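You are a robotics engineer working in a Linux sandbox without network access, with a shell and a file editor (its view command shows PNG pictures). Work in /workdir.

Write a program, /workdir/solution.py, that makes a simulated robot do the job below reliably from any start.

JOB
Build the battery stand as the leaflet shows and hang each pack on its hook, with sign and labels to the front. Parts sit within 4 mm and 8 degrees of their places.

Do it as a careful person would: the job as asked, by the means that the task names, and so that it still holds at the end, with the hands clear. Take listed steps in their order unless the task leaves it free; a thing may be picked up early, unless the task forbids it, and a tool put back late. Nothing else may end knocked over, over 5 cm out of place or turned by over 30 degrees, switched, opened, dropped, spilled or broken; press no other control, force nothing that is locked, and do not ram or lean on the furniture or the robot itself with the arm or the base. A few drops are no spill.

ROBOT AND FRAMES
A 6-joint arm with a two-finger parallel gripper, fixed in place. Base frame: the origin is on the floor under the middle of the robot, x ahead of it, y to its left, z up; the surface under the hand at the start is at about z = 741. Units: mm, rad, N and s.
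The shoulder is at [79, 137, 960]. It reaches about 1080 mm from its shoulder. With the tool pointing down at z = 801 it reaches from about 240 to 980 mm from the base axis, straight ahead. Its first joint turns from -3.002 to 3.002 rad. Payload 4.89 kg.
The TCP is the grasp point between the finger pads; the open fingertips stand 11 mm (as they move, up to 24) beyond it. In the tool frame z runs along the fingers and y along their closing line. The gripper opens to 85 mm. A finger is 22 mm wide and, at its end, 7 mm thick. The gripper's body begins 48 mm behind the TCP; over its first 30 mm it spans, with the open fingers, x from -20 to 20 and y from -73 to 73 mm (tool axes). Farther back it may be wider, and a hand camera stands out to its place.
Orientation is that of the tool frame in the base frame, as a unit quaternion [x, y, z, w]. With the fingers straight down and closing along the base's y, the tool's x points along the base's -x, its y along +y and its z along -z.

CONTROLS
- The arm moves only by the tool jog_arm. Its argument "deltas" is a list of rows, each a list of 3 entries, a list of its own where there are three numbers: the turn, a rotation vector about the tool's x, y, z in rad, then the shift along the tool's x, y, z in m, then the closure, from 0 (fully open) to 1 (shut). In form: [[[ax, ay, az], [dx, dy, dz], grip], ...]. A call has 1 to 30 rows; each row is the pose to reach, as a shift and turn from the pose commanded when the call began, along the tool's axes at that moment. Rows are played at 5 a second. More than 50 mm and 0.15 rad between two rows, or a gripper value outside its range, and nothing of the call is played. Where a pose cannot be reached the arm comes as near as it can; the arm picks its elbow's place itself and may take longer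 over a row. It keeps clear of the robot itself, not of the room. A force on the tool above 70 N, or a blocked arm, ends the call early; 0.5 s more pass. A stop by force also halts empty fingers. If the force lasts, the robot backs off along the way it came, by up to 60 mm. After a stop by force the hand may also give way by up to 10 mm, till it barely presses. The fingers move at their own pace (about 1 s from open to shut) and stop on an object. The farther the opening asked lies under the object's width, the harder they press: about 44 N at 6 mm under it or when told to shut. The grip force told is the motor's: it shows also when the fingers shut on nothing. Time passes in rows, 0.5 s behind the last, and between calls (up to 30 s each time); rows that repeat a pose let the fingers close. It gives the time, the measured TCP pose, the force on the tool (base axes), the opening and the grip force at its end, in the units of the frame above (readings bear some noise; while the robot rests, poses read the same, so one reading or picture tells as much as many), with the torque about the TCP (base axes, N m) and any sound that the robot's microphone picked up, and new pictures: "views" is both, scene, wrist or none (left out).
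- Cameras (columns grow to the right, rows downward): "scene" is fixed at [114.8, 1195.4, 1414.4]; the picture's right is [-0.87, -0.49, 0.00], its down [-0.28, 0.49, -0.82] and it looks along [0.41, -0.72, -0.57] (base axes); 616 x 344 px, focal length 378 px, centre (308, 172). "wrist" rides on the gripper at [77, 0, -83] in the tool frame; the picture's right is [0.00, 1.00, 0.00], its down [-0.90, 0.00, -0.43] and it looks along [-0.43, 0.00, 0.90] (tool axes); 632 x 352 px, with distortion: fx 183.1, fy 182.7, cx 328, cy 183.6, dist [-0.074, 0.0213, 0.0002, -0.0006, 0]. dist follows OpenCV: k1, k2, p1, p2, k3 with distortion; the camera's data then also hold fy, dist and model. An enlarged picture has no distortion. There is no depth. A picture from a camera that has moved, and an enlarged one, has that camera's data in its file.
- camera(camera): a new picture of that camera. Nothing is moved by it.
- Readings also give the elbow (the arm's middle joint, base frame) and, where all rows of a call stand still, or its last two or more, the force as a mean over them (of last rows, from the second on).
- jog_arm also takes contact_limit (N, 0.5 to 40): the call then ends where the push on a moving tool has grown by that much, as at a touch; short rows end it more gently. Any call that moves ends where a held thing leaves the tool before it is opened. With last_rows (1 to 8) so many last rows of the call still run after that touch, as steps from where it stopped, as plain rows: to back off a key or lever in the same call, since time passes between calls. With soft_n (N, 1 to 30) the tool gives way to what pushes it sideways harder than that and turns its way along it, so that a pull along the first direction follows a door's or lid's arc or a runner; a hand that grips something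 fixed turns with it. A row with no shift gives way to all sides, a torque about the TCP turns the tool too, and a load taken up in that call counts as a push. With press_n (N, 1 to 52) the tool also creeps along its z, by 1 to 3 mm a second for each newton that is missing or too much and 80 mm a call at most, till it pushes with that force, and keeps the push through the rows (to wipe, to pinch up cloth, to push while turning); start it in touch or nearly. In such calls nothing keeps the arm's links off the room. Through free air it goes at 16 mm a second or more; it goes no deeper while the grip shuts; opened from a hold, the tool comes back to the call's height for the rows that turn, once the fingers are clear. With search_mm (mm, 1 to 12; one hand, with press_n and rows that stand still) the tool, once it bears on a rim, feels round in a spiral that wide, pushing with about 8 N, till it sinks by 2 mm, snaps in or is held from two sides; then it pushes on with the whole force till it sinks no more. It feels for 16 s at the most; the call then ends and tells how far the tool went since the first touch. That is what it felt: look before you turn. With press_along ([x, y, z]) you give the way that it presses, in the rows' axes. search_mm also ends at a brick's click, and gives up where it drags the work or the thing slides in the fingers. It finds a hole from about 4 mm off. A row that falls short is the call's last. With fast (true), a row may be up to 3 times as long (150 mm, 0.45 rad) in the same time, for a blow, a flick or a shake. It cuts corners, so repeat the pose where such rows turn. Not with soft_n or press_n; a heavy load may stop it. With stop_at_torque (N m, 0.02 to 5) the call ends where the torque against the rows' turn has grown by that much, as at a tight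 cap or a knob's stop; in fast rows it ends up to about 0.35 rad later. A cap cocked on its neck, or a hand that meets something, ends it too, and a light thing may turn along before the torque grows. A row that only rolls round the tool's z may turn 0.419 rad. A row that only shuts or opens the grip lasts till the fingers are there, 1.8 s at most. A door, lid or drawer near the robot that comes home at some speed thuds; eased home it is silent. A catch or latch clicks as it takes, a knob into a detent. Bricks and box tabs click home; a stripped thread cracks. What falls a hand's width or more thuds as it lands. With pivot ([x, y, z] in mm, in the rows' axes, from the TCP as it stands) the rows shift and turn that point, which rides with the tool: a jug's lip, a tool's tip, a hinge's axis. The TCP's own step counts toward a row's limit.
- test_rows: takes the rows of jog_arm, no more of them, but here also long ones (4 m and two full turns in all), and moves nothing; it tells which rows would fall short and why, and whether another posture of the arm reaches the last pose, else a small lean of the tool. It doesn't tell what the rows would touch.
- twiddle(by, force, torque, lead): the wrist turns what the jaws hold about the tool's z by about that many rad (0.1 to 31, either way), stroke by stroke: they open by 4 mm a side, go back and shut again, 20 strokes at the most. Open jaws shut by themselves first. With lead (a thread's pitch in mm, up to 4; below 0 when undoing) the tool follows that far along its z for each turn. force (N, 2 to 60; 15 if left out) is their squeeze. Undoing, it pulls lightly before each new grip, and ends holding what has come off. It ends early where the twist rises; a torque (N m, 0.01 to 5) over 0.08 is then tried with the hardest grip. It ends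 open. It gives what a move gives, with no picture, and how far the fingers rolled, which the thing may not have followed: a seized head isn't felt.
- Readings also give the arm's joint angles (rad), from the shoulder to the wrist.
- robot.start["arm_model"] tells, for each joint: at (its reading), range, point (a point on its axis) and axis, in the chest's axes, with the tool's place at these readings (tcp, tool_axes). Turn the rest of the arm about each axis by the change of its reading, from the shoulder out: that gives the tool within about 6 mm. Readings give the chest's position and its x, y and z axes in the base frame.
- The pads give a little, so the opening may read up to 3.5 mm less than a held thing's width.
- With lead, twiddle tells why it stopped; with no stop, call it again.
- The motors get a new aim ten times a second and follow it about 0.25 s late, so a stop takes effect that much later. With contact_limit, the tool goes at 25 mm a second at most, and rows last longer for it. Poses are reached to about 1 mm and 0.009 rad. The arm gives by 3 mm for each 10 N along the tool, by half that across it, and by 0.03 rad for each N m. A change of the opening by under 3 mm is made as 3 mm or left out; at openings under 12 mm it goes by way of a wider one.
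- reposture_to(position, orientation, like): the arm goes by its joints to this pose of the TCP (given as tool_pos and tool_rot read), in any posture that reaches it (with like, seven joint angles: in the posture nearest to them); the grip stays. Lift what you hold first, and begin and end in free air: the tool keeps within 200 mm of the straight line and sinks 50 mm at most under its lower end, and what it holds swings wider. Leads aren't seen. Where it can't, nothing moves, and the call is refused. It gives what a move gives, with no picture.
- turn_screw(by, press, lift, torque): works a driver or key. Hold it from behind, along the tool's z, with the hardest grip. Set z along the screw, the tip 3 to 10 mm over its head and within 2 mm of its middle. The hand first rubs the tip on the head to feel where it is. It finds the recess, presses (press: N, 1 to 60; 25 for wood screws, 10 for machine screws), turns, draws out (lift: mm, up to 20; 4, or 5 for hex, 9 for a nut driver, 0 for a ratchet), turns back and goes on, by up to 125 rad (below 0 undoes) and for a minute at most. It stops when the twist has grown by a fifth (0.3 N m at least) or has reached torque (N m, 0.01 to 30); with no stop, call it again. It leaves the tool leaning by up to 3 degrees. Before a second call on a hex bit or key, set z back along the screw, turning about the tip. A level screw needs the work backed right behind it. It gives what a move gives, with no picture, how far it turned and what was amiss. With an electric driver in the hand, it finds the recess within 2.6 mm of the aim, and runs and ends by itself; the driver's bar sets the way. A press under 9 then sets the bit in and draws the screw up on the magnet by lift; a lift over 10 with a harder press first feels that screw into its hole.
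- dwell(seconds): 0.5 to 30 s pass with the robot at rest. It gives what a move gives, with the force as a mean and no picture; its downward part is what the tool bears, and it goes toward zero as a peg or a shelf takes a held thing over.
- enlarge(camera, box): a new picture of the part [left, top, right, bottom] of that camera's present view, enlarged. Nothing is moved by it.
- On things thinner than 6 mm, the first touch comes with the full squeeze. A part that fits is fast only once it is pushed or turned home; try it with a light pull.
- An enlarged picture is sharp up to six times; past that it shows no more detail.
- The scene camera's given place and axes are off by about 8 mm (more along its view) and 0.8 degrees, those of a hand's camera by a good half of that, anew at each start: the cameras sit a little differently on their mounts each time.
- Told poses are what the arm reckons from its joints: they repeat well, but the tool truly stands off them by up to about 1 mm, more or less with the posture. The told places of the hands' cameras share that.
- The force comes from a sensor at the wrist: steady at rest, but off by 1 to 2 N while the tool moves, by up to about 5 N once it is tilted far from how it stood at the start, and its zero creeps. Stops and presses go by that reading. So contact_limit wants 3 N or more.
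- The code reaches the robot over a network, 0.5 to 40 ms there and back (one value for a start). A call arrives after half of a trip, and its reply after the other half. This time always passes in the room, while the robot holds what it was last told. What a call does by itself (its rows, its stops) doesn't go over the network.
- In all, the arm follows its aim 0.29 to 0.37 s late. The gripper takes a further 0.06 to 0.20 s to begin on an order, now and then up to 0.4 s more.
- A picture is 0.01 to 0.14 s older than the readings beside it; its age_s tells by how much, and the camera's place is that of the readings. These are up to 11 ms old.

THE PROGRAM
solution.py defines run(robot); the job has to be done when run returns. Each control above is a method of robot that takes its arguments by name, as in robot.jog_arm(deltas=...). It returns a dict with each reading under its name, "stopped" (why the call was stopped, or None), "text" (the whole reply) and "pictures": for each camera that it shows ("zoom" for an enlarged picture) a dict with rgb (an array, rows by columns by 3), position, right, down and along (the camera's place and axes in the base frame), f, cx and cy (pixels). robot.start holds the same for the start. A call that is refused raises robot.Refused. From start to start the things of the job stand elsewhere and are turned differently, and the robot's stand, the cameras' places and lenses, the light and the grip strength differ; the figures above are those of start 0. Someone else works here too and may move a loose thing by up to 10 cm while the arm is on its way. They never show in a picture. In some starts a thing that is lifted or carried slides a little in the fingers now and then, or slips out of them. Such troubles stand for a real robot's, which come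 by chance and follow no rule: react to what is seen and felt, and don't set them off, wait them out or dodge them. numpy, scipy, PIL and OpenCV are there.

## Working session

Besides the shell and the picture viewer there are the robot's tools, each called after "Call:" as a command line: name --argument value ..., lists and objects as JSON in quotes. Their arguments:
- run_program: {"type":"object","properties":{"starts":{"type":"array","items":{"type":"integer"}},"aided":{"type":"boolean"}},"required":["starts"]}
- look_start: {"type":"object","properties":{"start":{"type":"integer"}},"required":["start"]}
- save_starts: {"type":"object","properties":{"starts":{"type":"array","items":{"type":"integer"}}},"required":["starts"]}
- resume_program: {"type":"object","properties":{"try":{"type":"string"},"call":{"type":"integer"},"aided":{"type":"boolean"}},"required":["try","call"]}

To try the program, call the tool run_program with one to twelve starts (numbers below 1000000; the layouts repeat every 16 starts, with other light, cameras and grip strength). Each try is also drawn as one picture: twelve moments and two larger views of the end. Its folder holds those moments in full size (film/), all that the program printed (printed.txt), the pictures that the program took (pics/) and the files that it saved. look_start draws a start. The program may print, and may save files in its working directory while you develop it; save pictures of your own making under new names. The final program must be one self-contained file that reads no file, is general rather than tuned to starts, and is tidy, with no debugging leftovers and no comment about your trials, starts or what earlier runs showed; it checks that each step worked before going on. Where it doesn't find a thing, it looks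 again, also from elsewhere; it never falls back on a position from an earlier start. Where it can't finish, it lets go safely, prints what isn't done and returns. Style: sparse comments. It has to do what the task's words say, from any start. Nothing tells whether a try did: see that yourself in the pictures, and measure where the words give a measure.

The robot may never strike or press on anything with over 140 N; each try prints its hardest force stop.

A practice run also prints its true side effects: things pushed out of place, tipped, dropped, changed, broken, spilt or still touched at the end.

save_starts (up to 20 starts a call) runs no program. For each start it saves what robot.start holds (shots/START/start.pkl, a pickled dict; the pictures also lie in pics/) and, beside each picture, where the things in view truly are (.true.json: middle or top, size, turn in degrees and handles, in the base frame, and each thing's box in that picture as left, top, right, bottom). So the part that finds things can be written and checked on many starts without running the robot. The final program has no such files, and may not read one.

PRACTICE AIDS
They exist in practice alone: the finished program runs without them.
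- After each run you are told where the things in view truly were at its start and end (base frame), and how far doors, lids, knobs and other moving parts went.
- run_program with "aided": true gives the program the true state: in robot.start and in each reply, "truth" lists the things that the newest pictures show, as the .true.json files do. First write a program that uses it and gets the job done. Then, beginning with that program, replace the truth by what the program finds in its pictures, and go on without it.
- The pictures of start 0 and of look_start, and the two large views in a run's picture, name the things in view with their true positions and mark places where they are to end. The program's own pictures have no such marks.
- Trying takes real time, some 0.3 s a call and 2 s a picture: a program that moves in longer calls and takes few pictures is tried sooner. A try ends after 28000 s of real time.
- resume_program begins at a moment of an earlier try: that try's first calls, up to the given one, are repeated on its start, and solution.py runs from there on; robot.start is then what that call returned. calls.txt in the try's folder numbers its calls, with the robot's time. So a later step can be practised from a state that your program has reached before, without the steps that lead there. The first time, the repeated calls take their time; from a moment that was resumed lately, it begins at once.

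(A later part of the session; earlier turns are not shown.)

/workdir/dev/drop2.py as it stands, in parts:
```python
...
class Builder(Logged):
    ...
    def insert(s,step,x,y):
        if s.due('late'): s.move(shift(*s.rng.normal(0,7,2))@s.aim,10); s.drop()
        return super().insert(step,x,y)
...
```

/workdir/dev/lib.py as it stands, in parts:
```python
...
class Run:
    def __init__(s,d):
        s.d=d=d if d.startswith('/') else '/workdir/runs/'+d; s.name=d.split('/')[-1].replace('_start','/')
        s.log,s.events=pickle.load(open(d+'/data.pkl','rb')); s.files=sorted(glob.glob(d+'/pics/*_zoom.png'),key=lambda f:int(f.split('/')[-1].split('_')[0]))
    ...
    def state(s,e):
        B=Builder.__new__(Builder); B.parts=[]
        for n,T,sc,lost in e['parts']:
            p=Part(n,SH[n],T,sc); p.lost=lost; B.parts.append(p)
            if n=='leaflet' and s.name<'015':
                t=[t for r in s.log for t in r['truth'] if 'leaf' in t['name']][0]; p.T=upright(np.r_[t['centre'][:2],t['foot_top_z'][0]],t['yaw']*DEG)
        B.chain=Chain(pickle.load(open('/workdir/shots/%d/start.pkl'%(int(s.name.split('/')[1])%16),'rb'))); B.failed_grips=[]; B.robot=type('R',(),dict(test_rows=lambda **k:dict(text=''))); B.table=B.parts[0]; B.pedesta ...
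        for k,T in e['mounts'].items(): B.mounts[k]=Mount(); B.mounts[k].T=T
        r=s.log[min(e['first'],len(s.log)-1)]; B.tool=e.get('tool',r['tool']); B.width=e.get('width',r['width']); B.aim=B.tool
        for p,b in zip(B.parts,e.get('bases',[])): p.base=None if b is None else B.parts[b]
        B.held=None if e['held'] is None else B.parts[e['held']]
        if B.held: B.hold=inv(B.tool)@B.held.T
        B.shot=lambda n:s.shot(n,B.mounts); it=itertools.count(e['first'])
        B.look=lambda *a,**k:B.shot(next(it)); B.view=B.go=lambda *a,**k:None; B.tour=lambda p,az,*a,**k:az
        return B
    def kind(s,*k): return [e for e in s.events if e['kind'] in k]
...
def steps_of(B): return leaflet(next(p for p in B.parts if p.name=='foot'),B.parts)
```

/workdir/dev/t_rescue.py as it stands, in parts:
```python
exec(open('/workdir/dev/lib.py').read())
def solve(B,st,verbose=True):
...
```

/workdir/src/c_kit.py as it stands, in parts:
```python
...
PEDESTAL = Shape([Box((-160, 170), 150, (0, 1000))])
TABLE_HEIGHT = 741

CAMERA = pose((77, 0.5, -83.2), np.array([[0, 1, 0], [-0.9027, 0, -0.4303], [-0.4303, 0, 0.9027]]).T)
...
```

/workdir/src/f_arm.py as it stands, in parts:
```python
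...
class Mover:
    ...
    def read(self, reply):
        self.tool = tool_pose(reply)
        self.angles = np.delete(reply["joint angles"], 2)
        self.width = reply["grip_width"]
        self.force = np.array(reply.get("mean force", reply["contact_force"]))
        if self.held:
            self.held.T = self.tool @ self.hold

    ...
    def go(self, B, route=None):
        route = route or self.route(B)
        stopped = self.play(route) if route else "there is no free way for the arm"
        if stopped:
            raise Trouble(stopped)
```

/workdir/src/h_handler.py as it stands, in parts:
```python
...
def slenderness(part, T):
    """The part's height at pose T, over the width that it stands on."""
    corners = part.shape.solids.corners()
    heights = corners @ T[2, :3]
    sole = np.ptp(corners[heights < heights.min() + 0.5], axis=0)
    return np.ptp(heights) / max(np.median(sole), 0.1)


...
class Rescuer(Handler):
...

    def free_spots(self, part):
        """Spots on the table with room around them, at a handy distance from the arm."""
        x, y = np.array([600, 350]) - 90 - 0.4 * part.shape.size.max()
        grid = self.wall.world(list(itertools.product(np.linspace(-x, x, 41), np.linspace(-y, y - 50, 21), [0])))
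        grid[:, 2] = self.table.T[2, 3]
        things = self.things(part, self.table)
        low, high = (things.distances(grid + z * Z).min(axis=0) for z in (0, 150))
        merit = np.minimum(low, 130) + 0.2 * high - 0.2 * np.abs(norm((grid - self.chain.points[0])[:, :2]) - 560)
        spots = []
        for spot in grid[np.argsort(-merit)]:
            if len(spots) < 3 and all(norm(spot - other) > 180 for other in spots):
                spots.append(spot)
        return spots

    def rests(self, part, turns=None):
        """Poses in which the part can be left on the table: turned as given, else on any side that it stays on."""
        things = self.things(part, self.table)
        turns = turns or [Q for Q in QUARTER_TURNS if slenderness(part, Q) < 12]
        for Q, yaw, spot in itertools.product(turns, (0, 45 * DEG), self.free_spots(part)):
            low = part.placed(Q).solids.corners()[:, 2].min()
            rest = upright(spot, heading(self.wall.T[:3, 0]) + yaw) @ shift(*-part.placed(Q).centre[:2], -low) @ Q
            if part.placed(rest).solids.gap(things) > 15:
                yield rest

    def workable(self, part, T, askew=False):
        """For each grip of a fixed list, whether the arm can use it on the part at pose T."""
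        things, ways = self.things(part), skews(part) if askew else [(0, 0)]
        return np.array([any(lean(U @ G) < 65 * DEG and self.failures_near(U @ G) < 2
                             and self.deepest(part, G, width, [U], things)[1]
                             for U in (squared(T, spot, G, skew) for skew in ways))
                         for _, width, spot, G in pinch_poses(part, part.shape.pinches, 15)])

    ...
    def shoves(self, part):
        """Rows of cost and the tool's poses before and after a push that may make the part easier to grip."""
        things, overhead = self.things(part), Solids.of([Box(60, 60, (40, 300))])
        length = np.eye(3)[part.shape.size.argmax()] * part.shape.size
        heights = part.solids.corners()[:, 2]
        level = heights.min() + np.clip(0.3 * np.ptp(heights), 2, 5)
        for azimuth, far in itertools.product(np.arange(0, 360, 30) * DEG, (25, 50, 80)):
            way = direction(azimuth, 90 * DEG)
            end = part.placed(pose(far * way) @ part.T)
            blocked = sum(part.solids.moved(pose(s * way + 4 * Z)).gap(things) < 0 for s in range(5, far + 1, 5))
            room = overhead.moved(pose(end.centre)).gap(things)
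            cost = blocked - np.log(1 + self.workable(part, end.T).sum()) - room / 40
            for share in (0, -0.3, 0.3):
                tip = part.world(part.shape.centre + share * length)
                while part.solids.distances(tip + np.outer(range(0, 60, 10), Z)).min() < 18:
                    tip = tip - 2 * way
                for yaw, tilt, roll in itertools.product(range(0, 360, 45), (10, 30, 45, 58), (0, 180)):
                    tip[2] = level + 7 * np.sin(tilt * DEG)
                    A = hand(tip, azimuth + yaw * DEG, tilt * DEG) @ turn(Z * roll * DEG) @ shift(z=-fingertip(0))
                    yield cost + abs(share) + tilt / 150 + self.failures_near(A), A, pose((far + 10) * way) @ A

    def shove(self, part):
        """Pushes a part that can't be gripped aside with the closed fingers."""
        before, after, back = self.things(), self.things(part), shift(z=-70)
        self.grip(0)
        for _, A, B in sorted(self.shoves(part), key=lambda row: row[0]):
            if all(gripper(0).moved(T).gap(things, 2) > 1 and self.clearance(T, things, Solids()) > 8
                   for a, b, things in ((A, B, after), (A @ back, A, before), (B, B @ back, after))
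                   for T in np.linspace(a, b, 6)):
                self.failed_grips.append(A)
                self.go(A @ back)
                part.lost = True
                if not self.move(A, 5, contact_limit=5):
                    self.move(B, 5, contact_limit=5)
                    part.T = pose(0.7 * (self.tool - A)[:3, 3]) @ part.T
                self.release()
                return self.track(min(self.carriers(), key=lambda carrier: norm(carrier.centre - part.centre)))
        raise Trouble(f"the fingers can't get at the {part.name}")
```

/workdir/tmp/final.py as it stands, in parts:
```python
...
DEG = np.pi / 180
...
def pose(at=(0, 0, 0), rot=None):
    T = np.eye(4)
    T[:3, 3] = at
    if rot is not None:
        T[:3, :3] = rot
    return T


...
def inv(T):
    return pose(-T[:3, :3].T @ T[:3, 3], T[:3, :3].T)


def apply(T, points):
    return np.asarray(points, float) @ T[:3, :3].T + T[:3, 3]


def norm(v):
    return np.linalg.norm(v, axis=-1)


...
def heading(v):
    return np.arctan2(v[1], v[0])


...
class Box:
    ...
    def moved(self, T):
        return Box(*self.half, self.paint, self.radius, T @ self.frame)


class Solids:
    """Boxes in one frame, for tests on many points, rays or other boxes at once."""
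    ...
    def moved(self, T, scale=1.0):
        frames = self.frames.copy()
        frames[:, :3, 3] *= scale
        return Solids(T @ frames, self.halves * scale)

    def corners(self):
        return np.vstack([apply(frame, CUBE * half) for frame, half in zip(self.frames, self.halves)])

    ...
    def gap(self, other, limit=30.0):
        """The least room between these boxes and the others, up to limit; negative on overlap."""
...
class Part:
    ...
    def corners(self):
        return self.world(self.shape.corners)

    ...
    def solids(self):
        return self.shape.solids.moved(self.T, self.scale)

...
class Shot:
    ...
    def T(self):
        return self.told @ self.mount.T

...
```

```bash
cd /workdir && cat src/a_geom.py src/f_arm.py; cat dev/drop2.py; cat dev/brief.sh
```

```text
"""Builds the battery stand from its leaflet. Lengths are in mm, angles in rad."""
import collections
import contextlib
import functools
import itertools

import cv2
import numpy as np
from scipy import ndimage
from scipy.sparse.csgraph import dijkstra
from scipy.spatial.transform import Rotation

X, Y, Z = np.eye(3)
DEG = np.pi / 180
SIDES = (-1, 1)
CUBE = np.array(list(itertools.product(SIDES, repeat=3)))
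RNG = np.random.default_rng(0)


class Trouble(Exception):
    """A step that did not work out."""


# ---------------------------------------------------------------- geometry

def pose(at=(0, 0, 0), rot=None):
    T = np.eye(4)
    T[:3, 3] = at
    if rot is not None:
        T[:3, :3] = rot
    return T


def shift(x=0, y=0, z=0):
    return pose((x, y, z))


def turn(vector):
    return pose(rot=cv2.Rodrigues(np.array(vector, float))[0])


def turn_of(T):
    return Rotation.from_matrix(T[:3, :3]).as_rotvec()


def inv(T):
    return pose(-T[:3, :3].T @ T[:3, 3], T[:3, :3].T)


def apply(T, points):
    return np.asarray(points, float) @ T[:3, :3].T + T[:3, 3]


def norm(v):
    return np.linalg.norm(v, axis=-1)


def unit(v):
    return v / np.maximum(norm(v), 1e-9)[..., None]


def wrap(angle):
    return (angle + np.pi) % (2 * np.pi) - np.pi


def heading(v):
    return np.arctan2(v[1], v[0])


def upright(at, yaw):
    return pose(at) @ turn(Z * yaw)


def swing(a, b):
    """The shortest turn from direction a to direction b, as a rotation vector."""
    axis = np.cross(a, b)
    return unit(axis) * np.arctan2(norm(axis), a @ b)


def hand(at, yaw, tilt=0.0):
    """A tool pose whose camera faces yaw and whose fingers lean that way by tilt."""
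    return upright(at, yaw) @ turn(Y * (np.pi - tilt))


def direction(azimuth, tilt):
    """The unit vector that leans from straight up by tilt, toward azimuth."""
    return np.array([np.cos(azimuth) * np.sin(tilt), np.sin(azimuth) * np.sin(tilt), np.cos(tilt)])


def lean(T):
    """How far a tool pose is from pointing straight down."""
    return np.arccos(np.clip(-T[2, 2], -1, 1))


def best_of(results):
    """The result whose first entry is the highest."""
    return max(results, key=lambda result: result[0])


def ring(centre, radius):
    return centre + radius * np.array([direction(a * DEG, 90 * DEG) for a in range(0, 360, 30)])


FLIP = turn(Z * np.pi)
QUARTER_TURNS = sorted((pose(rot=R.round()) for R in Rotation.create_group("O").as_matrix()),
                       key=lambda T: (-T[2, 2], -np.trace(T)))


# ---------------------------------------------------------------- moving

class Chain:
    """The arm's kinematics, for choosing poses that it can reach."""
    # How far the upper arm may lean back without meeting the robot's mast, by the first joint's angle.
    MAST = (-1.6, -1.2, 0.35, 0.6, 0.8, 1.5), (-0.15, -0.55, -0.55, -0.32, -0.24, -0.19)

    def __init__(self, start):
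        model = start["arm_model"]
        chest = pose(start["chest position"], np.array(start["chest axes"]).T)
        used = [i for i, axis in enumerate(model["axis"]) if any(axis)]
        self.home = np.array(model["at"])[used]
        self.range = np.array(model["range"])[used]
        self.points = apply(chest, np.array(model["point"])[used])
        self.axes = unit(np.array(model["axis"])[used] @ chest[:3, :3].T)
        self.tool = tool_pose(start)

    def forward(self, q):
        """The tool's pose, and each joint's axis and a point on it."""
        R, t = np.eye(3), np.zeros(3)
        axes, points = [], []
        for axis, point, angle in zip(self.axes, self.points, q - self.home):
            axes.append(R @ axis)
            points.append(R @ point + t)
            R = R @ cv2.Rodrigues(axis * angle)[0]
            t = points[-1] - R @ point
        return pose(t, R) @ self.tool, np.array(axes), np.array(points)

    def links(self, q):
        """The bulk of the forearm and the wrist."""
        _, axes, points = self.forward(q)
        ends = [*points[2:5], points[5] - 100 * axes[5]]
        boxes = []
        for a, b, before, beyond in zip(ends, ends[1:], (50, 45, 40), (35, 55, 55)):
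            along = unit(b - a)
            frame = upright(a, heading(along)) @ turn(-Y * np.arcsin(along[2]))
            boxes.append(Box((-before, norm(b - a) + beyond), 42, 42, frame=frame))
        return Solids.of(boxes)

    def bearing(self, point):
        return heading(point - self.points[0])

    def joints(self, T, margin=0.25):
        """Joint angles for a tool pose in the starting posture, or None."""
        q = self.home.copy()
        q[0] += wrap(self.bearing(apply(T, -300 * Z)) - self.bearing(self.tool[:3, 3]))
        plumb = turn(swing(T[:3, 2], -Z)) @ T
        q[5] += heading(self.forward(q)[0][:3, :3].T @ plumb[:3, 0])
        for _ in range(25):
            now, axes, points = self.forward(q)
            error = np.r_[(T - now)[:3, 3] / 300, turn_of(T @ inv(now))]
            if norm(error) < 2e-3:
                q[5] = wrap(q[5])
                room = np.minimum(q - self.range[:, 0], self.range[:, 1] - q) * (1, 1, 1, 3, 1, 3)
                good = room.min() > margin and abs(np.sin(q[4])) > 0.15 + margin
                return q if good and q[1] > np.interp(q[0], *self.MAST) + (margin - 0.2) / 3 else None
            jacobian = np.hstack([np.cross(axes, now[:3, 3] - points) / 300, axes]).T
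            step = np.linalg.solve(jacobian.T @ jacobian + 1e-3 * np.eye(6), jacobian.T @ error)
            q += step / max(1, norm(step) / 0.6)
        return None

    def arc(self, A, B, step=40.0, angle=0.13):
        """Poses on the way from A to B that swings round the first joint."""
        sweep = self.bearing(B[:3, 3]) - self.bearing(A[:3, 3])
        base = pose(self.points[0])
        length = abs(sweep) * max(norm((T - base)[:2, 3]) for T in (A, B))
        poses = self.line(A, base @ turn(-Z * sweep) @ inv(base) @ B, step, angle, length / step)
        return [base @ turn(Z * sweep * (k + 1) / len(poses)) @ inv(base) @ T for k, T in enumerate(poses)]

    def line(self, A, B, step=40.0, angle=0.13, extra=0):
        """Poses on the straight way from A to B, rolling the way that the wrist allows."""
        leans = [swing(-Z, T[:3, 2]) for T in (A, B)]
        yaws = [heading(-(turn(-v) @ T)[:3, 0]) for v, T in zip(leans, (A, B))]
        roll = wrap(yaws[1] - yaws[0])
        if abs(roll) > 0.15 or norm((B - A)[:3, 3]) > 60:
            qa, qb = self.joints(A, -0.1), self.joints(B, -0.1)
            if qa is not None and qb is not None:
                allowed = (qb[0] - qa[0]) - (qb[5] - qa[5])
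                roll = allowed + wrap(roll - allowed)
        sweep = abs(roll) + norm(leans[1] - leans[0])
        count = int(np.ceil(max(np.hypot(norm((B - A)[:3, 3]) / step, extra), sweep / angle + extra, 1)))
        return [pose(A[:3, 3] + k * (B - A)[:3, 3]) @ turn(leans[0] + k * (leans[1] - leans[0]))
                @ hand((0, 0, 0), yaws[0] + k * roll) for k in np.arange(1, count + 1) / count]


def tool_pose(reply):
    return pose(reply["tool_pos"], Rotation.from_quat(reply["tool_rot"]).as_matrix())


class Mover:
    """Moves the tool, and what it holds, clear of the things that it knows."""

    def __init__(self, robot):
        self.robot = robot
        self.chain = Chain(robot.start)
        self.table, self.wall = Part("table", TABLE, shift(z=TABLE_HEIGHT)), Part("wall", WALL)
        self.wall.lost = True
        self.pedestal = Part("pedestal", PEDESTAL)
        self.parts = [self.table, self.wall, self.pedestal]
        self.held = self.hold = None
        self.closure = 0.0
        self.read(robot.start)
        self.aim = self.tool.copy()

    def read(self, reply):
        self.tool = tool_pose(reply)
        self.angles = np.delete(reply["joint angles"], 2)
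        self.width = reply["grip_width"]
        self.force = np.array(reply.get("mean force", reply["contact_force"]))
        if self.held:
            self.held.T = self.tool @ self.hold

    def anchor(self, T):
        """Takes T for the commanded pose, as far as the readings bear that out."""
        self.aim = T.copy()
        if norm((T - self.tool)[:3, 3]) > 1.2:
            self.aim[:3, 3] = self.tool[:3, 3]
        if norm(turn_of(T @ inv(self.tool))) > 0.014:
            self.aim[:3, :3] = self.tool[:3, :3]

    def rows(self, poses):
        steps = [inv(self.aim) @ T for T in poses]
        return [[turn_of(D).tolist(), (D[:3, 3] / 1000).tolist(), self.closure] for D in steps]

    def play(self, poses, **options):
        """Runs through the poses; returns why it was stopped, or None."""
        for first in range(0, len(poses), 30):
            chunk, before = poses[first:first + 30], self.width
            reply = self.robot.jog_arm(deltas=self.rows(chunk), **options)
            self.read(reply)
            stopped = reply["stopped"]
            if not stopped and norm((chunk[-1] - self.tool)[:3, 3]) > 12:
                stopped = "the arm fell short"
            self.anchor(chunk[-1])
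            if self.held and (self.width < 0.4 * before or "left the tool" in (stopped or "")):
                part, self.held = self.held, None
                part.lost = True
                raise Trouble(f"the {part.name} slipped out of the fingers")
            if stopped:
                return stopped
        return None

    def move(self, T, step=40.0, **options):
        return self.play(self.chain.line(self.aim, T, step) + [T], **options)

    def grip(self, width):
        self.closure = float(np.clip(1 - width / 85, 0, 1))
        self.play([self.aim])

    def weigh(self):
        self.play([self.aim] * 7)
        return self.force

    def settle(self, T, point):
        """Corrects the aim until this point of the tool's frame reads as it should at pose T."""
        for _ in range(4):
            error, twist = apply(T, point) - apply(self.tool, point), turn_of(T @ inv(self.tool))
            aim = self.aim.copy()
            if np.abs(twist).max() > 0.007:
                aim[:3, :3] = turn(0.7 * twist)[:3, :3] @ aim[:3, :3]
                error = (T - self.tool)[:3, 3]
            elif np.abs(error).max() < 0.55:
                break
            self.play([pose(np.clip(0.9 * error, -2, 2) * (np.abs(error) > 0.45)) @ aim] * 2)
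        self.anchor(T)

    def things(self, *skip):
        return sum((p.solids for p in self.parts if not (p.lost or p is self.held or p in skip)), Solids())

    @contextlib.contextmanager
    def avoiding(self, part):
        self.parts.append(part)
        try:
            yield
        finally:
            self.parts.remove(part)

    def load(self):
        """The hand and what it holds, with room for that to slide, in the tool's frame."""
        carried = self.held.shape.solids.moved(self.hold, self.held.scale) if self.held else Solids()
        return gripper(self.width) + carried + carried.moved(shift(z=15))

    def clearance(self, T, things, load, margin=0.25):
        """The room around the arm and its load at a tool pose; far below zero if out of reach."""
        q = self.chain.joints(T, margin)
        if q is None:
            return -np.inf
        links = self.chain.links(q)
        forearm = Solids(links.frames[0], links.halves[0])
        return min((load.moved(T) + links).gap(things), OPEN_HAND.moved(T).gap(forearm))

    def headroom(self, T, margin):
        return self.clearance(T, Solids() if self.wall.lost else self.wall.solids, gripper(self.width), margin)

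    def raised(self, T, z):
        """The pose at height z, drawn in if that brings it within reach and clear of the shelf."""
        T = shift(z=z - T[2, 3]) @ T
        inward = -direction(self.chain.bearing(T[:3, 3]), np.pi / 2)
        poses = (pose(far * inward) @ T for far in range(0, 241, 20))
        return next((U for U in poses if self.headroom(U, 0.2) > 20), T)

    def detours(self, A, B):
        """Rows of the room wanted and the stops on a way: straight, over the top, or beginning and ending aside."""
        for wanted, aside in [(18, 0 * Z), (5, 0 * Z)] + [(5, aside) for aside in ring(10 * Z, 45)[::2]]:
            a, b = (pose(aside) @ T for T in (A, B))
            yield wanted, [A, a, b, B]
            for rise in (0, 30, 60, 100, 140, 190, 240, 300):
                z = max(a[2, 3], b[2, 3]) + rise
                yield wanted, [A, a, self.raised(a, z), self.raised(b, z), b, B]

    def route(self, B):
        """The poses of a free way to B, or None."""
        A, things, load = self.aim, self.things(), self.load()
        ends = [(T[:3, 3], max(self.clearance(T, things, load, -0.1), least)) for T, least in ((A, -20), (B, 0))]

        def free(T, wanted):
            need = min(wanted, *(room - 1.5 + 0.3 * max(0, norm(T[:3, 3] - at) - 45) for at, room in ends))
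            return self.clearance(T, things, load, 0.1) > need

        for wanted, stops in self.detours(A, B):
            legs = [(a, b) for a, b in zip(stops, stops[1:]) if not np.allclose(a, b)]
            if all(free(T, wanted) for a, b in legs for T in self.chain.arc(a, b, 20, 0.2)):
                route = [T for a, b in legs for T in self.chain.arc(a, b) + [b]] + [B]
                samples = route[::-1 - len(route) // 30][::-1]
                verdict = self.robot.test_rows(deltas=self.rows(samples))["text"]
                if "robot's body" not in verdict:
                    return route
                if "no clear posture" in verdict:
                    break
        return None

    def go(self, B, route=None):
        route = route or self.route(B)
        stopped = self.play(route) if route else "there is no free way for the arm"
        if stopped:
            raise Trouble(stopped)


Logged=Builder
class Builder(Logged):
    def __init__(s,robot):
        super().__init__(robot); s.rng=np.random.default_rng(int(robot.start['pictures']['scene']['rgb'].sum())+SEED)
        s.when={k:s.rng.choice(['go','late'],p=[.35,.65]) for k in s.rng.choice(10,NDROP,replace=False,p=np.array(W)/sum(W)).tolist()}
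    def due(s,kind):
        k=next((k for k,st in enumerate(s.steps) if st.part is s.held),None)
        return s.when.get(k)==kind and s.when.pop(k)
    def drop(s):
        p=s.held; s.say('DROP',p.name,apply(inv(s.foot.T),p.centre)); s.held=None; p.lost=True
        s.grip(s.width+8); s.play([s.aim]*3); s.grip(0)
        raise Trouble(f"the {p.name} slipped out of the fingers")
    def go(s,B,route=None):
        if s.due('go'):
            route=route or s.route(B)
            if route: s.play(route[:1+int(len(route)*s.rng.uniform(.1,.95))]); s.drop()
        super().go(B,route)
    def insert(s,step,x,y):
        if s.due('late'): s.move(shift(*s.rng.normal(0,7,2))@s.aim,10); s.drop()
        return super().insert(step,x,y)
    def hang(s,step,x,z):
        if s.due('late'): s.move(step.place(PEG[0])@inv(s.hold),5); s.drop()
        return super().hang(step,x,z)
SEED=21; NDROP=3; W=[.7,.7,.7,1,1,1,3,2,2,1.3]
#!/bin/bash
for d in /workdir/runs/$1_start*; do echo "${d##*start}: $(grep -v '^$' $d/printed.txt | grep -oE 'DROP [a-z]+|SHOVE|RESTAGE|left the tool|Trying again: the [a-z ]* (nowhere|won|caught)|Trying again: (some|there|the fingers|the stand|the camera)[a-z ]*|CRASH|Stopped|MISSED|JAM|ASIDE' | uniq -c | awk '{$1=($1>1?$1"x":"");printf "%s;",$0}') sign $(grep 'END header' $d/printed.txt | sed 's/.*\]//') worst $(grep '^END' $d/printed.txt | grep -v header | sed 's/.*\]//' | sort -n | tail -1)"; done
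```

```bash
cd /workdir && cat dev/ed.py && python - <<'E'
import sys; sys.path.insert(0,'dev')
def sub(f,a,b):
    s=open(f).read(); assert s.count(a)==1,(a,s.count(a)); open(f,'w').write(s.replace(a,b))
f='src/h_handler.py'
sub(f,"slenderness(part, Q) < 12]","slenderness(part, Q) < 18]")
sub(f,"x, y = np.array([600, 350]) - 90 - 0.4 * part.shape.size.max()","x, y = TABLE_SIZE / 2 - 90 - 0.4 * part.shape.size.max()")
sub('src/c_kit.py',"TABLE_HEIGHT = 741\n","TABLE_HEIGHT, TABLE_SIZE = 741, np.array([1200, 700])\n")
sub(f,"""    def free_spots(self, part):""","""    def __init__(self, robot):
        super().__init__(robot)
        self.dead_ends = []

    def free_spots(self, part):""")
sub(f,"""        for azimuth, far in itertools.product(np.arange(0, 360, 30) * DEG, (25, 50, 80)):
""","""        azimuths = heading(part.T[:3, :3] @ length) + np.arange(0, 360, 30) * DEG
        for azimuth, far in itertools.product(azimuths, (25, 50, 85, 130)):
""")
sub(f,"""            room = overhead.moved(pose(end.centre)).gap(things)
            cost = blocked - np.log(1 + self.workable(part, end.T).sum()) - room / 40
""","""            room = overhead.moved(pose(end.centre)).gap(things)
            brink = (np.abs(apply(inv(self.wall.T), end.centre)[:2]) - TABLE_SIZE / 2 + 90).max(initial=0)
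            stale = sum(norm(end.centre - spot) < 35 for spot in self.dead_ends)
            cost = blocked + stale + brink / 10 + far / 200 - np.log1p(self.workable(part, end.T).sum()) - room / 40
""")
sub(f,"""                self.failed_grips.append(A)
                self.go(A @ back)
""","""                self.failed_grips.append(A)
                self.dead_ends.append(part.centre)
                self.go(A @ back)
""")
sub('dev/lib.py',"B.failed_grips=[];","B.failed_grips=[]; B.dead_ends=[];")
E
cat > dev/t_rescue5.py <<'E'
__name__='x'; exec(open('/workdir/dev/t_rescue.py').read())
for a in sys.argv[1:]:
    r,n=a.split(':'); R=Run(r)
    e=R.kind('restage')[int(n)]
    B=R.state(e); B.track=lambda *a:None; p=B.parts[e['index']]; st=[s for s in steps_of(B) if s.part is p][0]
    print(r,e['call'],p.name,solve(B,st),flush=True)
E
nproc; (python dev/t_rescue5.py 053_start415:-13 & python dev/t_rescue5.py 053_start408:1 & python dev/t_rescue5.py 053_start408:2 & python dev/t_rescue5.py 053_start408:5 & wait)
```

```text
def sub(f,a,b,n=1):
    f='/workdir/src/'+f if '/' not in f else f
    s=open(f).read(); assert s.count(a)>=1,(f,a); assert n==0 or s.count(a)==1,('many',f,a); open(f,'w').write(s.replace(a,b))
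def between(f,a,b,new):
    f='/workdir/src/'+f if '/' not in f else f
    s=open(f).read(); i=s.index(a); j=s.index(b,i+1) if b else len(s); open(f,'w').write(s[:i]+new+s[j:])
2
053_start408 585 green pack SHOVE 140/10 [0 0 1]@[ 473 -184] GO(0,0,w17) 77s
053_start408 692 green pack SHOVE 35/10 SHOVE 35/10 SHOVE 35/10 SHOVE 35/10 SHOVE 60/10 88s
053_start415 589 orange pack [1 0 0]@[-260 -223] [0 0 1]@[ 142 -203] GO(8,8,w17) 99s
053_start408 550 green pack SHOVE 140/10 [0 1 0]@[-166 -223] [0 0 1]@[ 473 -184] GO(0,0,w17) 106s
```

```bash
cd /workdir && python - <<'E'
exec(open('dev/ed.py').read())
sub('h_handler.py',"""            blocked = sum(part.solids.moved(pose(s * way + 4 * Z)).gap(things) < 0 for s in range(5, far + 1, 5))
""","""            blocked = sum(core.moved(pose(s * way + 2 * Z)).gap(things) < 0 for s in range(10, far + 6, 5))
""")
sub('h_handler.py',"""        heights = part.solids.corners()[:, 2]
        level""","""        core = Solids(part.solids.frames, np.maximum(part.solids.halves - 4, 0.5))
        heights = part.solids.corners()[:, 2]
        level""")
E
(python dev/t_rescue5.py 053_start408:5 053_start408:6 053_start408:8 & python dev/t_rescue5.py 053_start408:3 053_start408:7 053_start408:11 & wait)
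```

```text
053_start408 692 green pack SHOVE 140/10 [0 0 1]@[ 473 -184] GO(0,0,w17) 34s
053_start408 621 green pack SHOVE 95/10 [0 0 1]@[-166 -223] GO(0,0,w17) 34s
053_start408 774 green pack SHOVE 95/10 [0 0 1]@[-166 -223] GO(0,0,w17) 33s
053_start408 738 green pack SHOVE 95/10 [0 0 1]@[ 473 -184] GO(0,0,w17) 33s
053_start408 916 green pack SHOVE 95/10 [0 0 1]@[-166 -223] GO(0,0,w17) 33s
053_start408 809 green pack SHOVE 140/10 [0 0 1]@[-166 -223] GO(0,0,w17) 32s
```

```bash
cd /workdir && awk 'length>120{print FILENAME": "FNR}' src/*.py; cat src/*.py dev/log.py dev/drop2.py > solution.py; cp -r src keep/src054
```

```text
(no output)
```

Call:
run_program --starts '[408,415,416,417,418,419]' --aided true

```text
start 408: the program ran to its end; ended at 1923 s after 1084 calls; force stops 0; side effects: none; picture: runs/054_start408/film.png
truly, at the start (base frame, mm): stand foot middle [216.0, 609.0, 766.0], turned 51.0 degrees; forked post middle [61.0, 920.0, 832.0], turned -48.0 degrees; forked post middle [122.0, 850.0, 832.0], turned -48.0 degrees; cross bar middle [7.0, 810.0, 763.0], turned -48.0 degrees; header sign middle [50.0, 848.0, 782.0], turned -48.0 degrees; display hook middle [333.0, 478.0, 776.0], turned -53.0 degrees; battery pack middle [448.0, 473.0, 793.0], turned -53.0 degrees; display hook middle [376.0, 420.0, 776.0], turned -53.0 degrees; battery pack middle [491.0, 415.0, 793.0], turned -53.0 degrees; display hook middle [420.0, 362.0, 776.0], turned -53.0 degrees; battery pack middle [405.0, 531.0, 793.0], turned -53.0 degrees
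truly, at the end (base frame, mm): stand foot middle [216.0, 609.0, 766.0], turned 51.0 degrees; forked post middle [137.0, 554.0, 835.0], turned -129.0 degrees; forked post middle [253.0, 698.0, 835.0], turned -129.0 degrees; cross bar middle [196.0, 626.0, 894.0], turned -129.0 degrees; header sign middle [197.0, 625.0, 933.0], turned 51.0 degrees; display hook middle [181.0, 568.0, 894.0], turned 51.0 degrees; battery pack middle [185.0, 565.0, 852.0], turned 51.0 degrees; display hook middle [215.0, 610.0, 894.0], turned 51.0 degrees; battery pack middle [218.0, 607.0, 852.0], turned 51.0 degrees; display hook middle [249.0, 652.0, 894.0], turned 51.0 degrees; battery pack middle [253.0, 650.0, 852.0], turned 51.0 degrees; hook and battery board middle [407.0, 443.0, 762.0], turned -53.0 degrees

start 415: the program ran to its end; ended at 1626 s after 939 calls; force stops 0; side effects: none; picture: runs/054_start415/film.png
truly, at the start (base frame, mm): stand foot middle [436.0, 507.0, 765.0], turned 167.0 degrees; forked post middle [545.0, 809.0, 834.0], turned -84.0 degrees; forked post middle [555.0, 712.0, 834.0], turned -84.0 degrees; cross bar middle [432.0, 748.0, 761.0], turned -84.0 degrees; header sign middle [492.0, 755.0, 781.0], turned -84.0 degrees; display hook middle [509.0, 276.0, 775.0], turned -92.0 degrees; battery pack middle [600.0, 197.0, 793.0], turned -92.0 degrees; display hook middle [507.0, 200.0, 775.0], turned -92.0 degrees; battery pack middle [598.0, 121.0, 793.0], turned -92.0 degrees; display hook middle [504.0, 124.0, 775.0], turned -92.0 degrees; battery pack middle [603.0, 273.0, 793.0], turned -92.0 degrees; hook and battery board middle [547.0, 199.0, 761.0], turned -92.0 degrees
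truly, at the end (base frame, mm): stand foot middle [436.0, 507.0, 765.0], turned 167.0 degrees; forked post middle [525.0, 457.0, 838.0], turned 167.0 degrees; forked post middle [335.0, 502.0, 838.0], turned 167.0 degrees; cross bar middle [431.0, 480.0, 899.0], turned 167.0 degrees; header sign middle [432.0, 481.0, 940.0], turned 167.0 degrees; display hook middle [492.0, 492.0, 899.0], turned 167.0 degrees; battery pack middle [494.0, 497.0, 856.0], turned 167.0 degrees; display hook middle [438.0, 505.0, 899.0], turned 167.0 degrees; battery pack middle [439.0, 509.0, 856.0], turned 166.0 degrees; display hook middle [381.0, 519.0, 899.0], turned 167.0 degrees; battery pack middle [383.0, 523.0, 856.0], turned 166.0 degrees; hook and battery board middle [547.0, 199.0, 761.0], turned -92.0 degrees

start 416: the program ran to its end; ended at 1172 s after 768 calls; force stops 0; side effects: none; picture: runs/054_start416/film.png
truly, at the start (base frame, mm): stand foot middle [438.0, 508.0, 764.0], turned 0.0 degrees; forked post middle [547.0, 773.0, 831.0], turned -91.0 degrees; forked post middle [545.0, 679.0, 831.0], turned -91.0 degrees; cross bar middle [431.0, 728.0, 761.0], turned -91.0 degrees; header sign middle [489.0, 727.0, 780.0], turned -91.0 degrees; display hook middle [485.0, 250.0, 774.0], turned -86.0 degrees; battery pack middle [581.0, 183.0, 792.0], turned -86.0 degrees; display hook middle [491.0, 177.0, 774.0], turned -86.0 degrees; battery pack middle [587.0, 110.0, 792.0], turned -86.0 degrees; display hook middle [496.0, 103.0, 774.0], turned -86.0 degrees; battery pack middle [576.0, 257.0, 792.0], turned -86.0 degrees; hook and battery board middle [529.0, 180.0, 760.0], turned -86.0 degrees
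truly, at the end (base frame, mm): stand foot middle [438.0, 508.0, 764.0], turned 0.0 degrees; forked post middle [344.0, 537.0, 834.0], turned 180.0 degrees; forked post middle [533.0, 536.0, 834.0], turned 180.0 degrees; cross bar middle [439.0, 536.0, 894.0], turned 180.0 degrees; header sign middle [438.0, 535.0, 934.0], turned 0.0 degrees; display hook middle [383.0, 511.0, 895.0], turned 0.0 degrees; battery pack middle [382.0, 507.0, 853.0], turned -2.0 degrees; display hook middle [438.0, 511.0, 895.0], turned 0.0 degrees; battery pack middle [438.0, 507.0, 853.0], turned -5.0 degrees; display hook middle [493.0, 511.0, 895.0], turned 0.0 degrees; battery pack middle [493.0, 506.0, 853.0], turned 0.0 degrees

start 417: the program ran to its end; ended at 1276 s after 814 calls; force stops 0; side effects: none; picture: runs/054_start417/film.png
truly, at the start (base frame, mm): stand foot middle [496.0, 434.0, 760.0], turned -50.0 degrees; forked post middle [671.0, 748.0, 828.0], turned -101.0 degrees; forked post middle [652.0, 652.0, 828.0], turned -101.0 degrees; cross bar middle [545.0, 723.0, 756.0], turned -101.0 degrees; header sign middle [604.0, 711.0, 776.0], turned -101.0 degrees; display hook middle [540.0, 246.0, 770.0], turned -94.0 degrees; battery pack middle [629.0, 165.0, 788.0], turned -94.0 degrees; display hook middle [535.0, 170.0, 770.0], turned -94.0 degrees; battery pack middle [624.0, 89.0, 788.0], turned -94.0 degrees; display hook middle [530.0, 94.0, 770.0], turned -94.0 degrees; battery pack middle [633.0, 240.0, 788.0], turned -94.0 degrees
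truly, at the end (base frame, mm): stand foot middle [496.0, 434.0, 760.0], turned -50.0 degrees; forked post middle [580.0, 377.0, 832.0], turned -50.0 degrees; forked post middle [456.0, 527.0, 832.0], turned -50.0 degrees; cross bar middle [518.0, 452.0, 894.0], turned -50.0 degrees; header sign middle [517.0, 451.0, 935.0], turned -50.0 degrees; display hook middle [462.0, 479.0, 894.0], turned -50.0 degrees; battery pack middle [458.0, 476.0, 851.0], turned -50.0 degrees; display hook middle [498.0, 435.0, 894.0], turned -50.0 degrees; battery pack middle [494.0, 432.0, 851.0], turned -50.0 degrees; display hook middle [534.0, 391.0, 894.0], turned -50.0 degrees; battery pack middle [530.0, 389.0, 851.0], turned -51.0 degrees

start 418: the program ran to its end; ended at 1348 s after 843 calls; force stops 0; side effects: none; picture: runs/054_start418/film.png
truly, at the start (base frame, mm): stand foot middle [546.0, 248.0, 756.0], turned 132.0 degrees; forked post middle [690.0, 582.0, 826.0], turned -98.0 degrees; forked post middle [677.0, 484.0, 826.0], turned -98.0 degrees; cross bar middle [588.0, 397.0, 745.0], turned 175.0 degrees; header sign middle [625.0, 541.0, 773.0], turned -98.0 degrees; display hook middle [534.0, 35.0, 767.0], turned -88.0 degrees; battery pack middle [630.0, -39.0, 785.0], turned -88.0 degrees; display hook middle [536.0, -42.0, 767.0], turned -88.0 degrees; battery pack middle [632.0, -116.0, 785.0], turned -88.0 degrees; display hook middle [538.0, -118.0, 767.0], turned -88.0 degrees; battery pack middle [628.0, 38.0, 785.0], turned -88.0 degrees; hook and battery board middle [576.0, -41.0, 752.0], turned -88.0 degrees
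truly, at the end (base frame, mm): stand foot middle [546.0, 248.0, 756.0], turned 132.0 degrees; forked post middle [591.0, 155.0, 830.0], turned 132.0 degrees; forked post middle [459.0, 302.0, 830.0], turned -48.0 degrees; cross bar middle [525.0, 228.0, 892.0], turned -48.0 degrees; header sign middle [526.0, 229.0, 933.0], turned 132.0 degrees; display hook middle [583.0, 203.0, 892.0], turned 132.0 degrees; battery pack middle [587.0, 207.0, 849.0], turned 133.0 degrees; display hook middle [545.0, 246.0, 892.0], turned 132.0 degrees; battery pack middle [549.0, 248.0, 849.0], turned 131.0 degrees; display hook middle [507.0, 287.0, 892.0], turned 132.0 degrees; battery pack middle [511.0, 291.0, 849.0], turned 132.0 degrees; hook and battery board middle [577.0, -41.0, 752.0], turned -88.0 degrees

start 419: the program ran to its end; ended at 3397 s after 1674 calls; force stops 0; side effects: none; picture: runs/054_start419/film.png
truly, at the start (base frame, mm): stand foot middle [565.0, 221.0, 754.0], turned 129.0 degrees; forked post middle [433.0, 560.0, 822.0], turned -47.0 degrees; forked post middle [498.0, 490.0, 822.0], turned -47.0 degrees; cross bar middle [379.0, 445.0, 751.0], turned -47.0 degrees; header sign middle [423.0, 486.0, 771.0], turned -47.0 degrees; display hook middle [731.0, 103.0, 765.0], turned -47.0 degrees; battery pack middle [850.0, 112.0, 782.0], turned -47.0 degrees; display hook middle [782.0, 49.0, 765.0], turned -47.0 degrees; battery pack middle [901.0, 57.0, 782.0], turned -47.0 degrees; display hook middle [833.0, -6.0, 765.0], turned -47.0 degrees; battery pack middle [799.0, 167.0, 782.0], turned -47.0 degrees; hook and battery board middle [811.0, 76.0, 751.0], turned -47.0 degrees
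truly, at the end (base frame, mm): stand foot middle [565.0, 221.0, 754.0], turned 129.0 degrees; forked post middle [604.0, 129.0, 826.0], turned -51.0 degrees; forked post middle [482.0, 278.0, 826.0], turned -51.0 degrees; cross bar middle [544.0, 203.0, 887.0], turned -51.0 degrees; header sign middle [545.0, 204.0, 928.0], turned 129.0 degrees; display hook middle [599.0, 176.0, 887.0], turned 129.0 degrees; battery pack middle [603.0, 181.0, 844.0], turned 126.0 degrees; display hook middle [565.0, 218.0, 887.0], turned 129.0 degrees; battery pack middle [559.0, 213.0, 845.0], turned 103.0 degrees; display hook middle [528.0, 263.0, 887.0], turned 129.0 degrees; battery pack middle [529.0, 263.0, 845.0], turned 88.0 degrees
```

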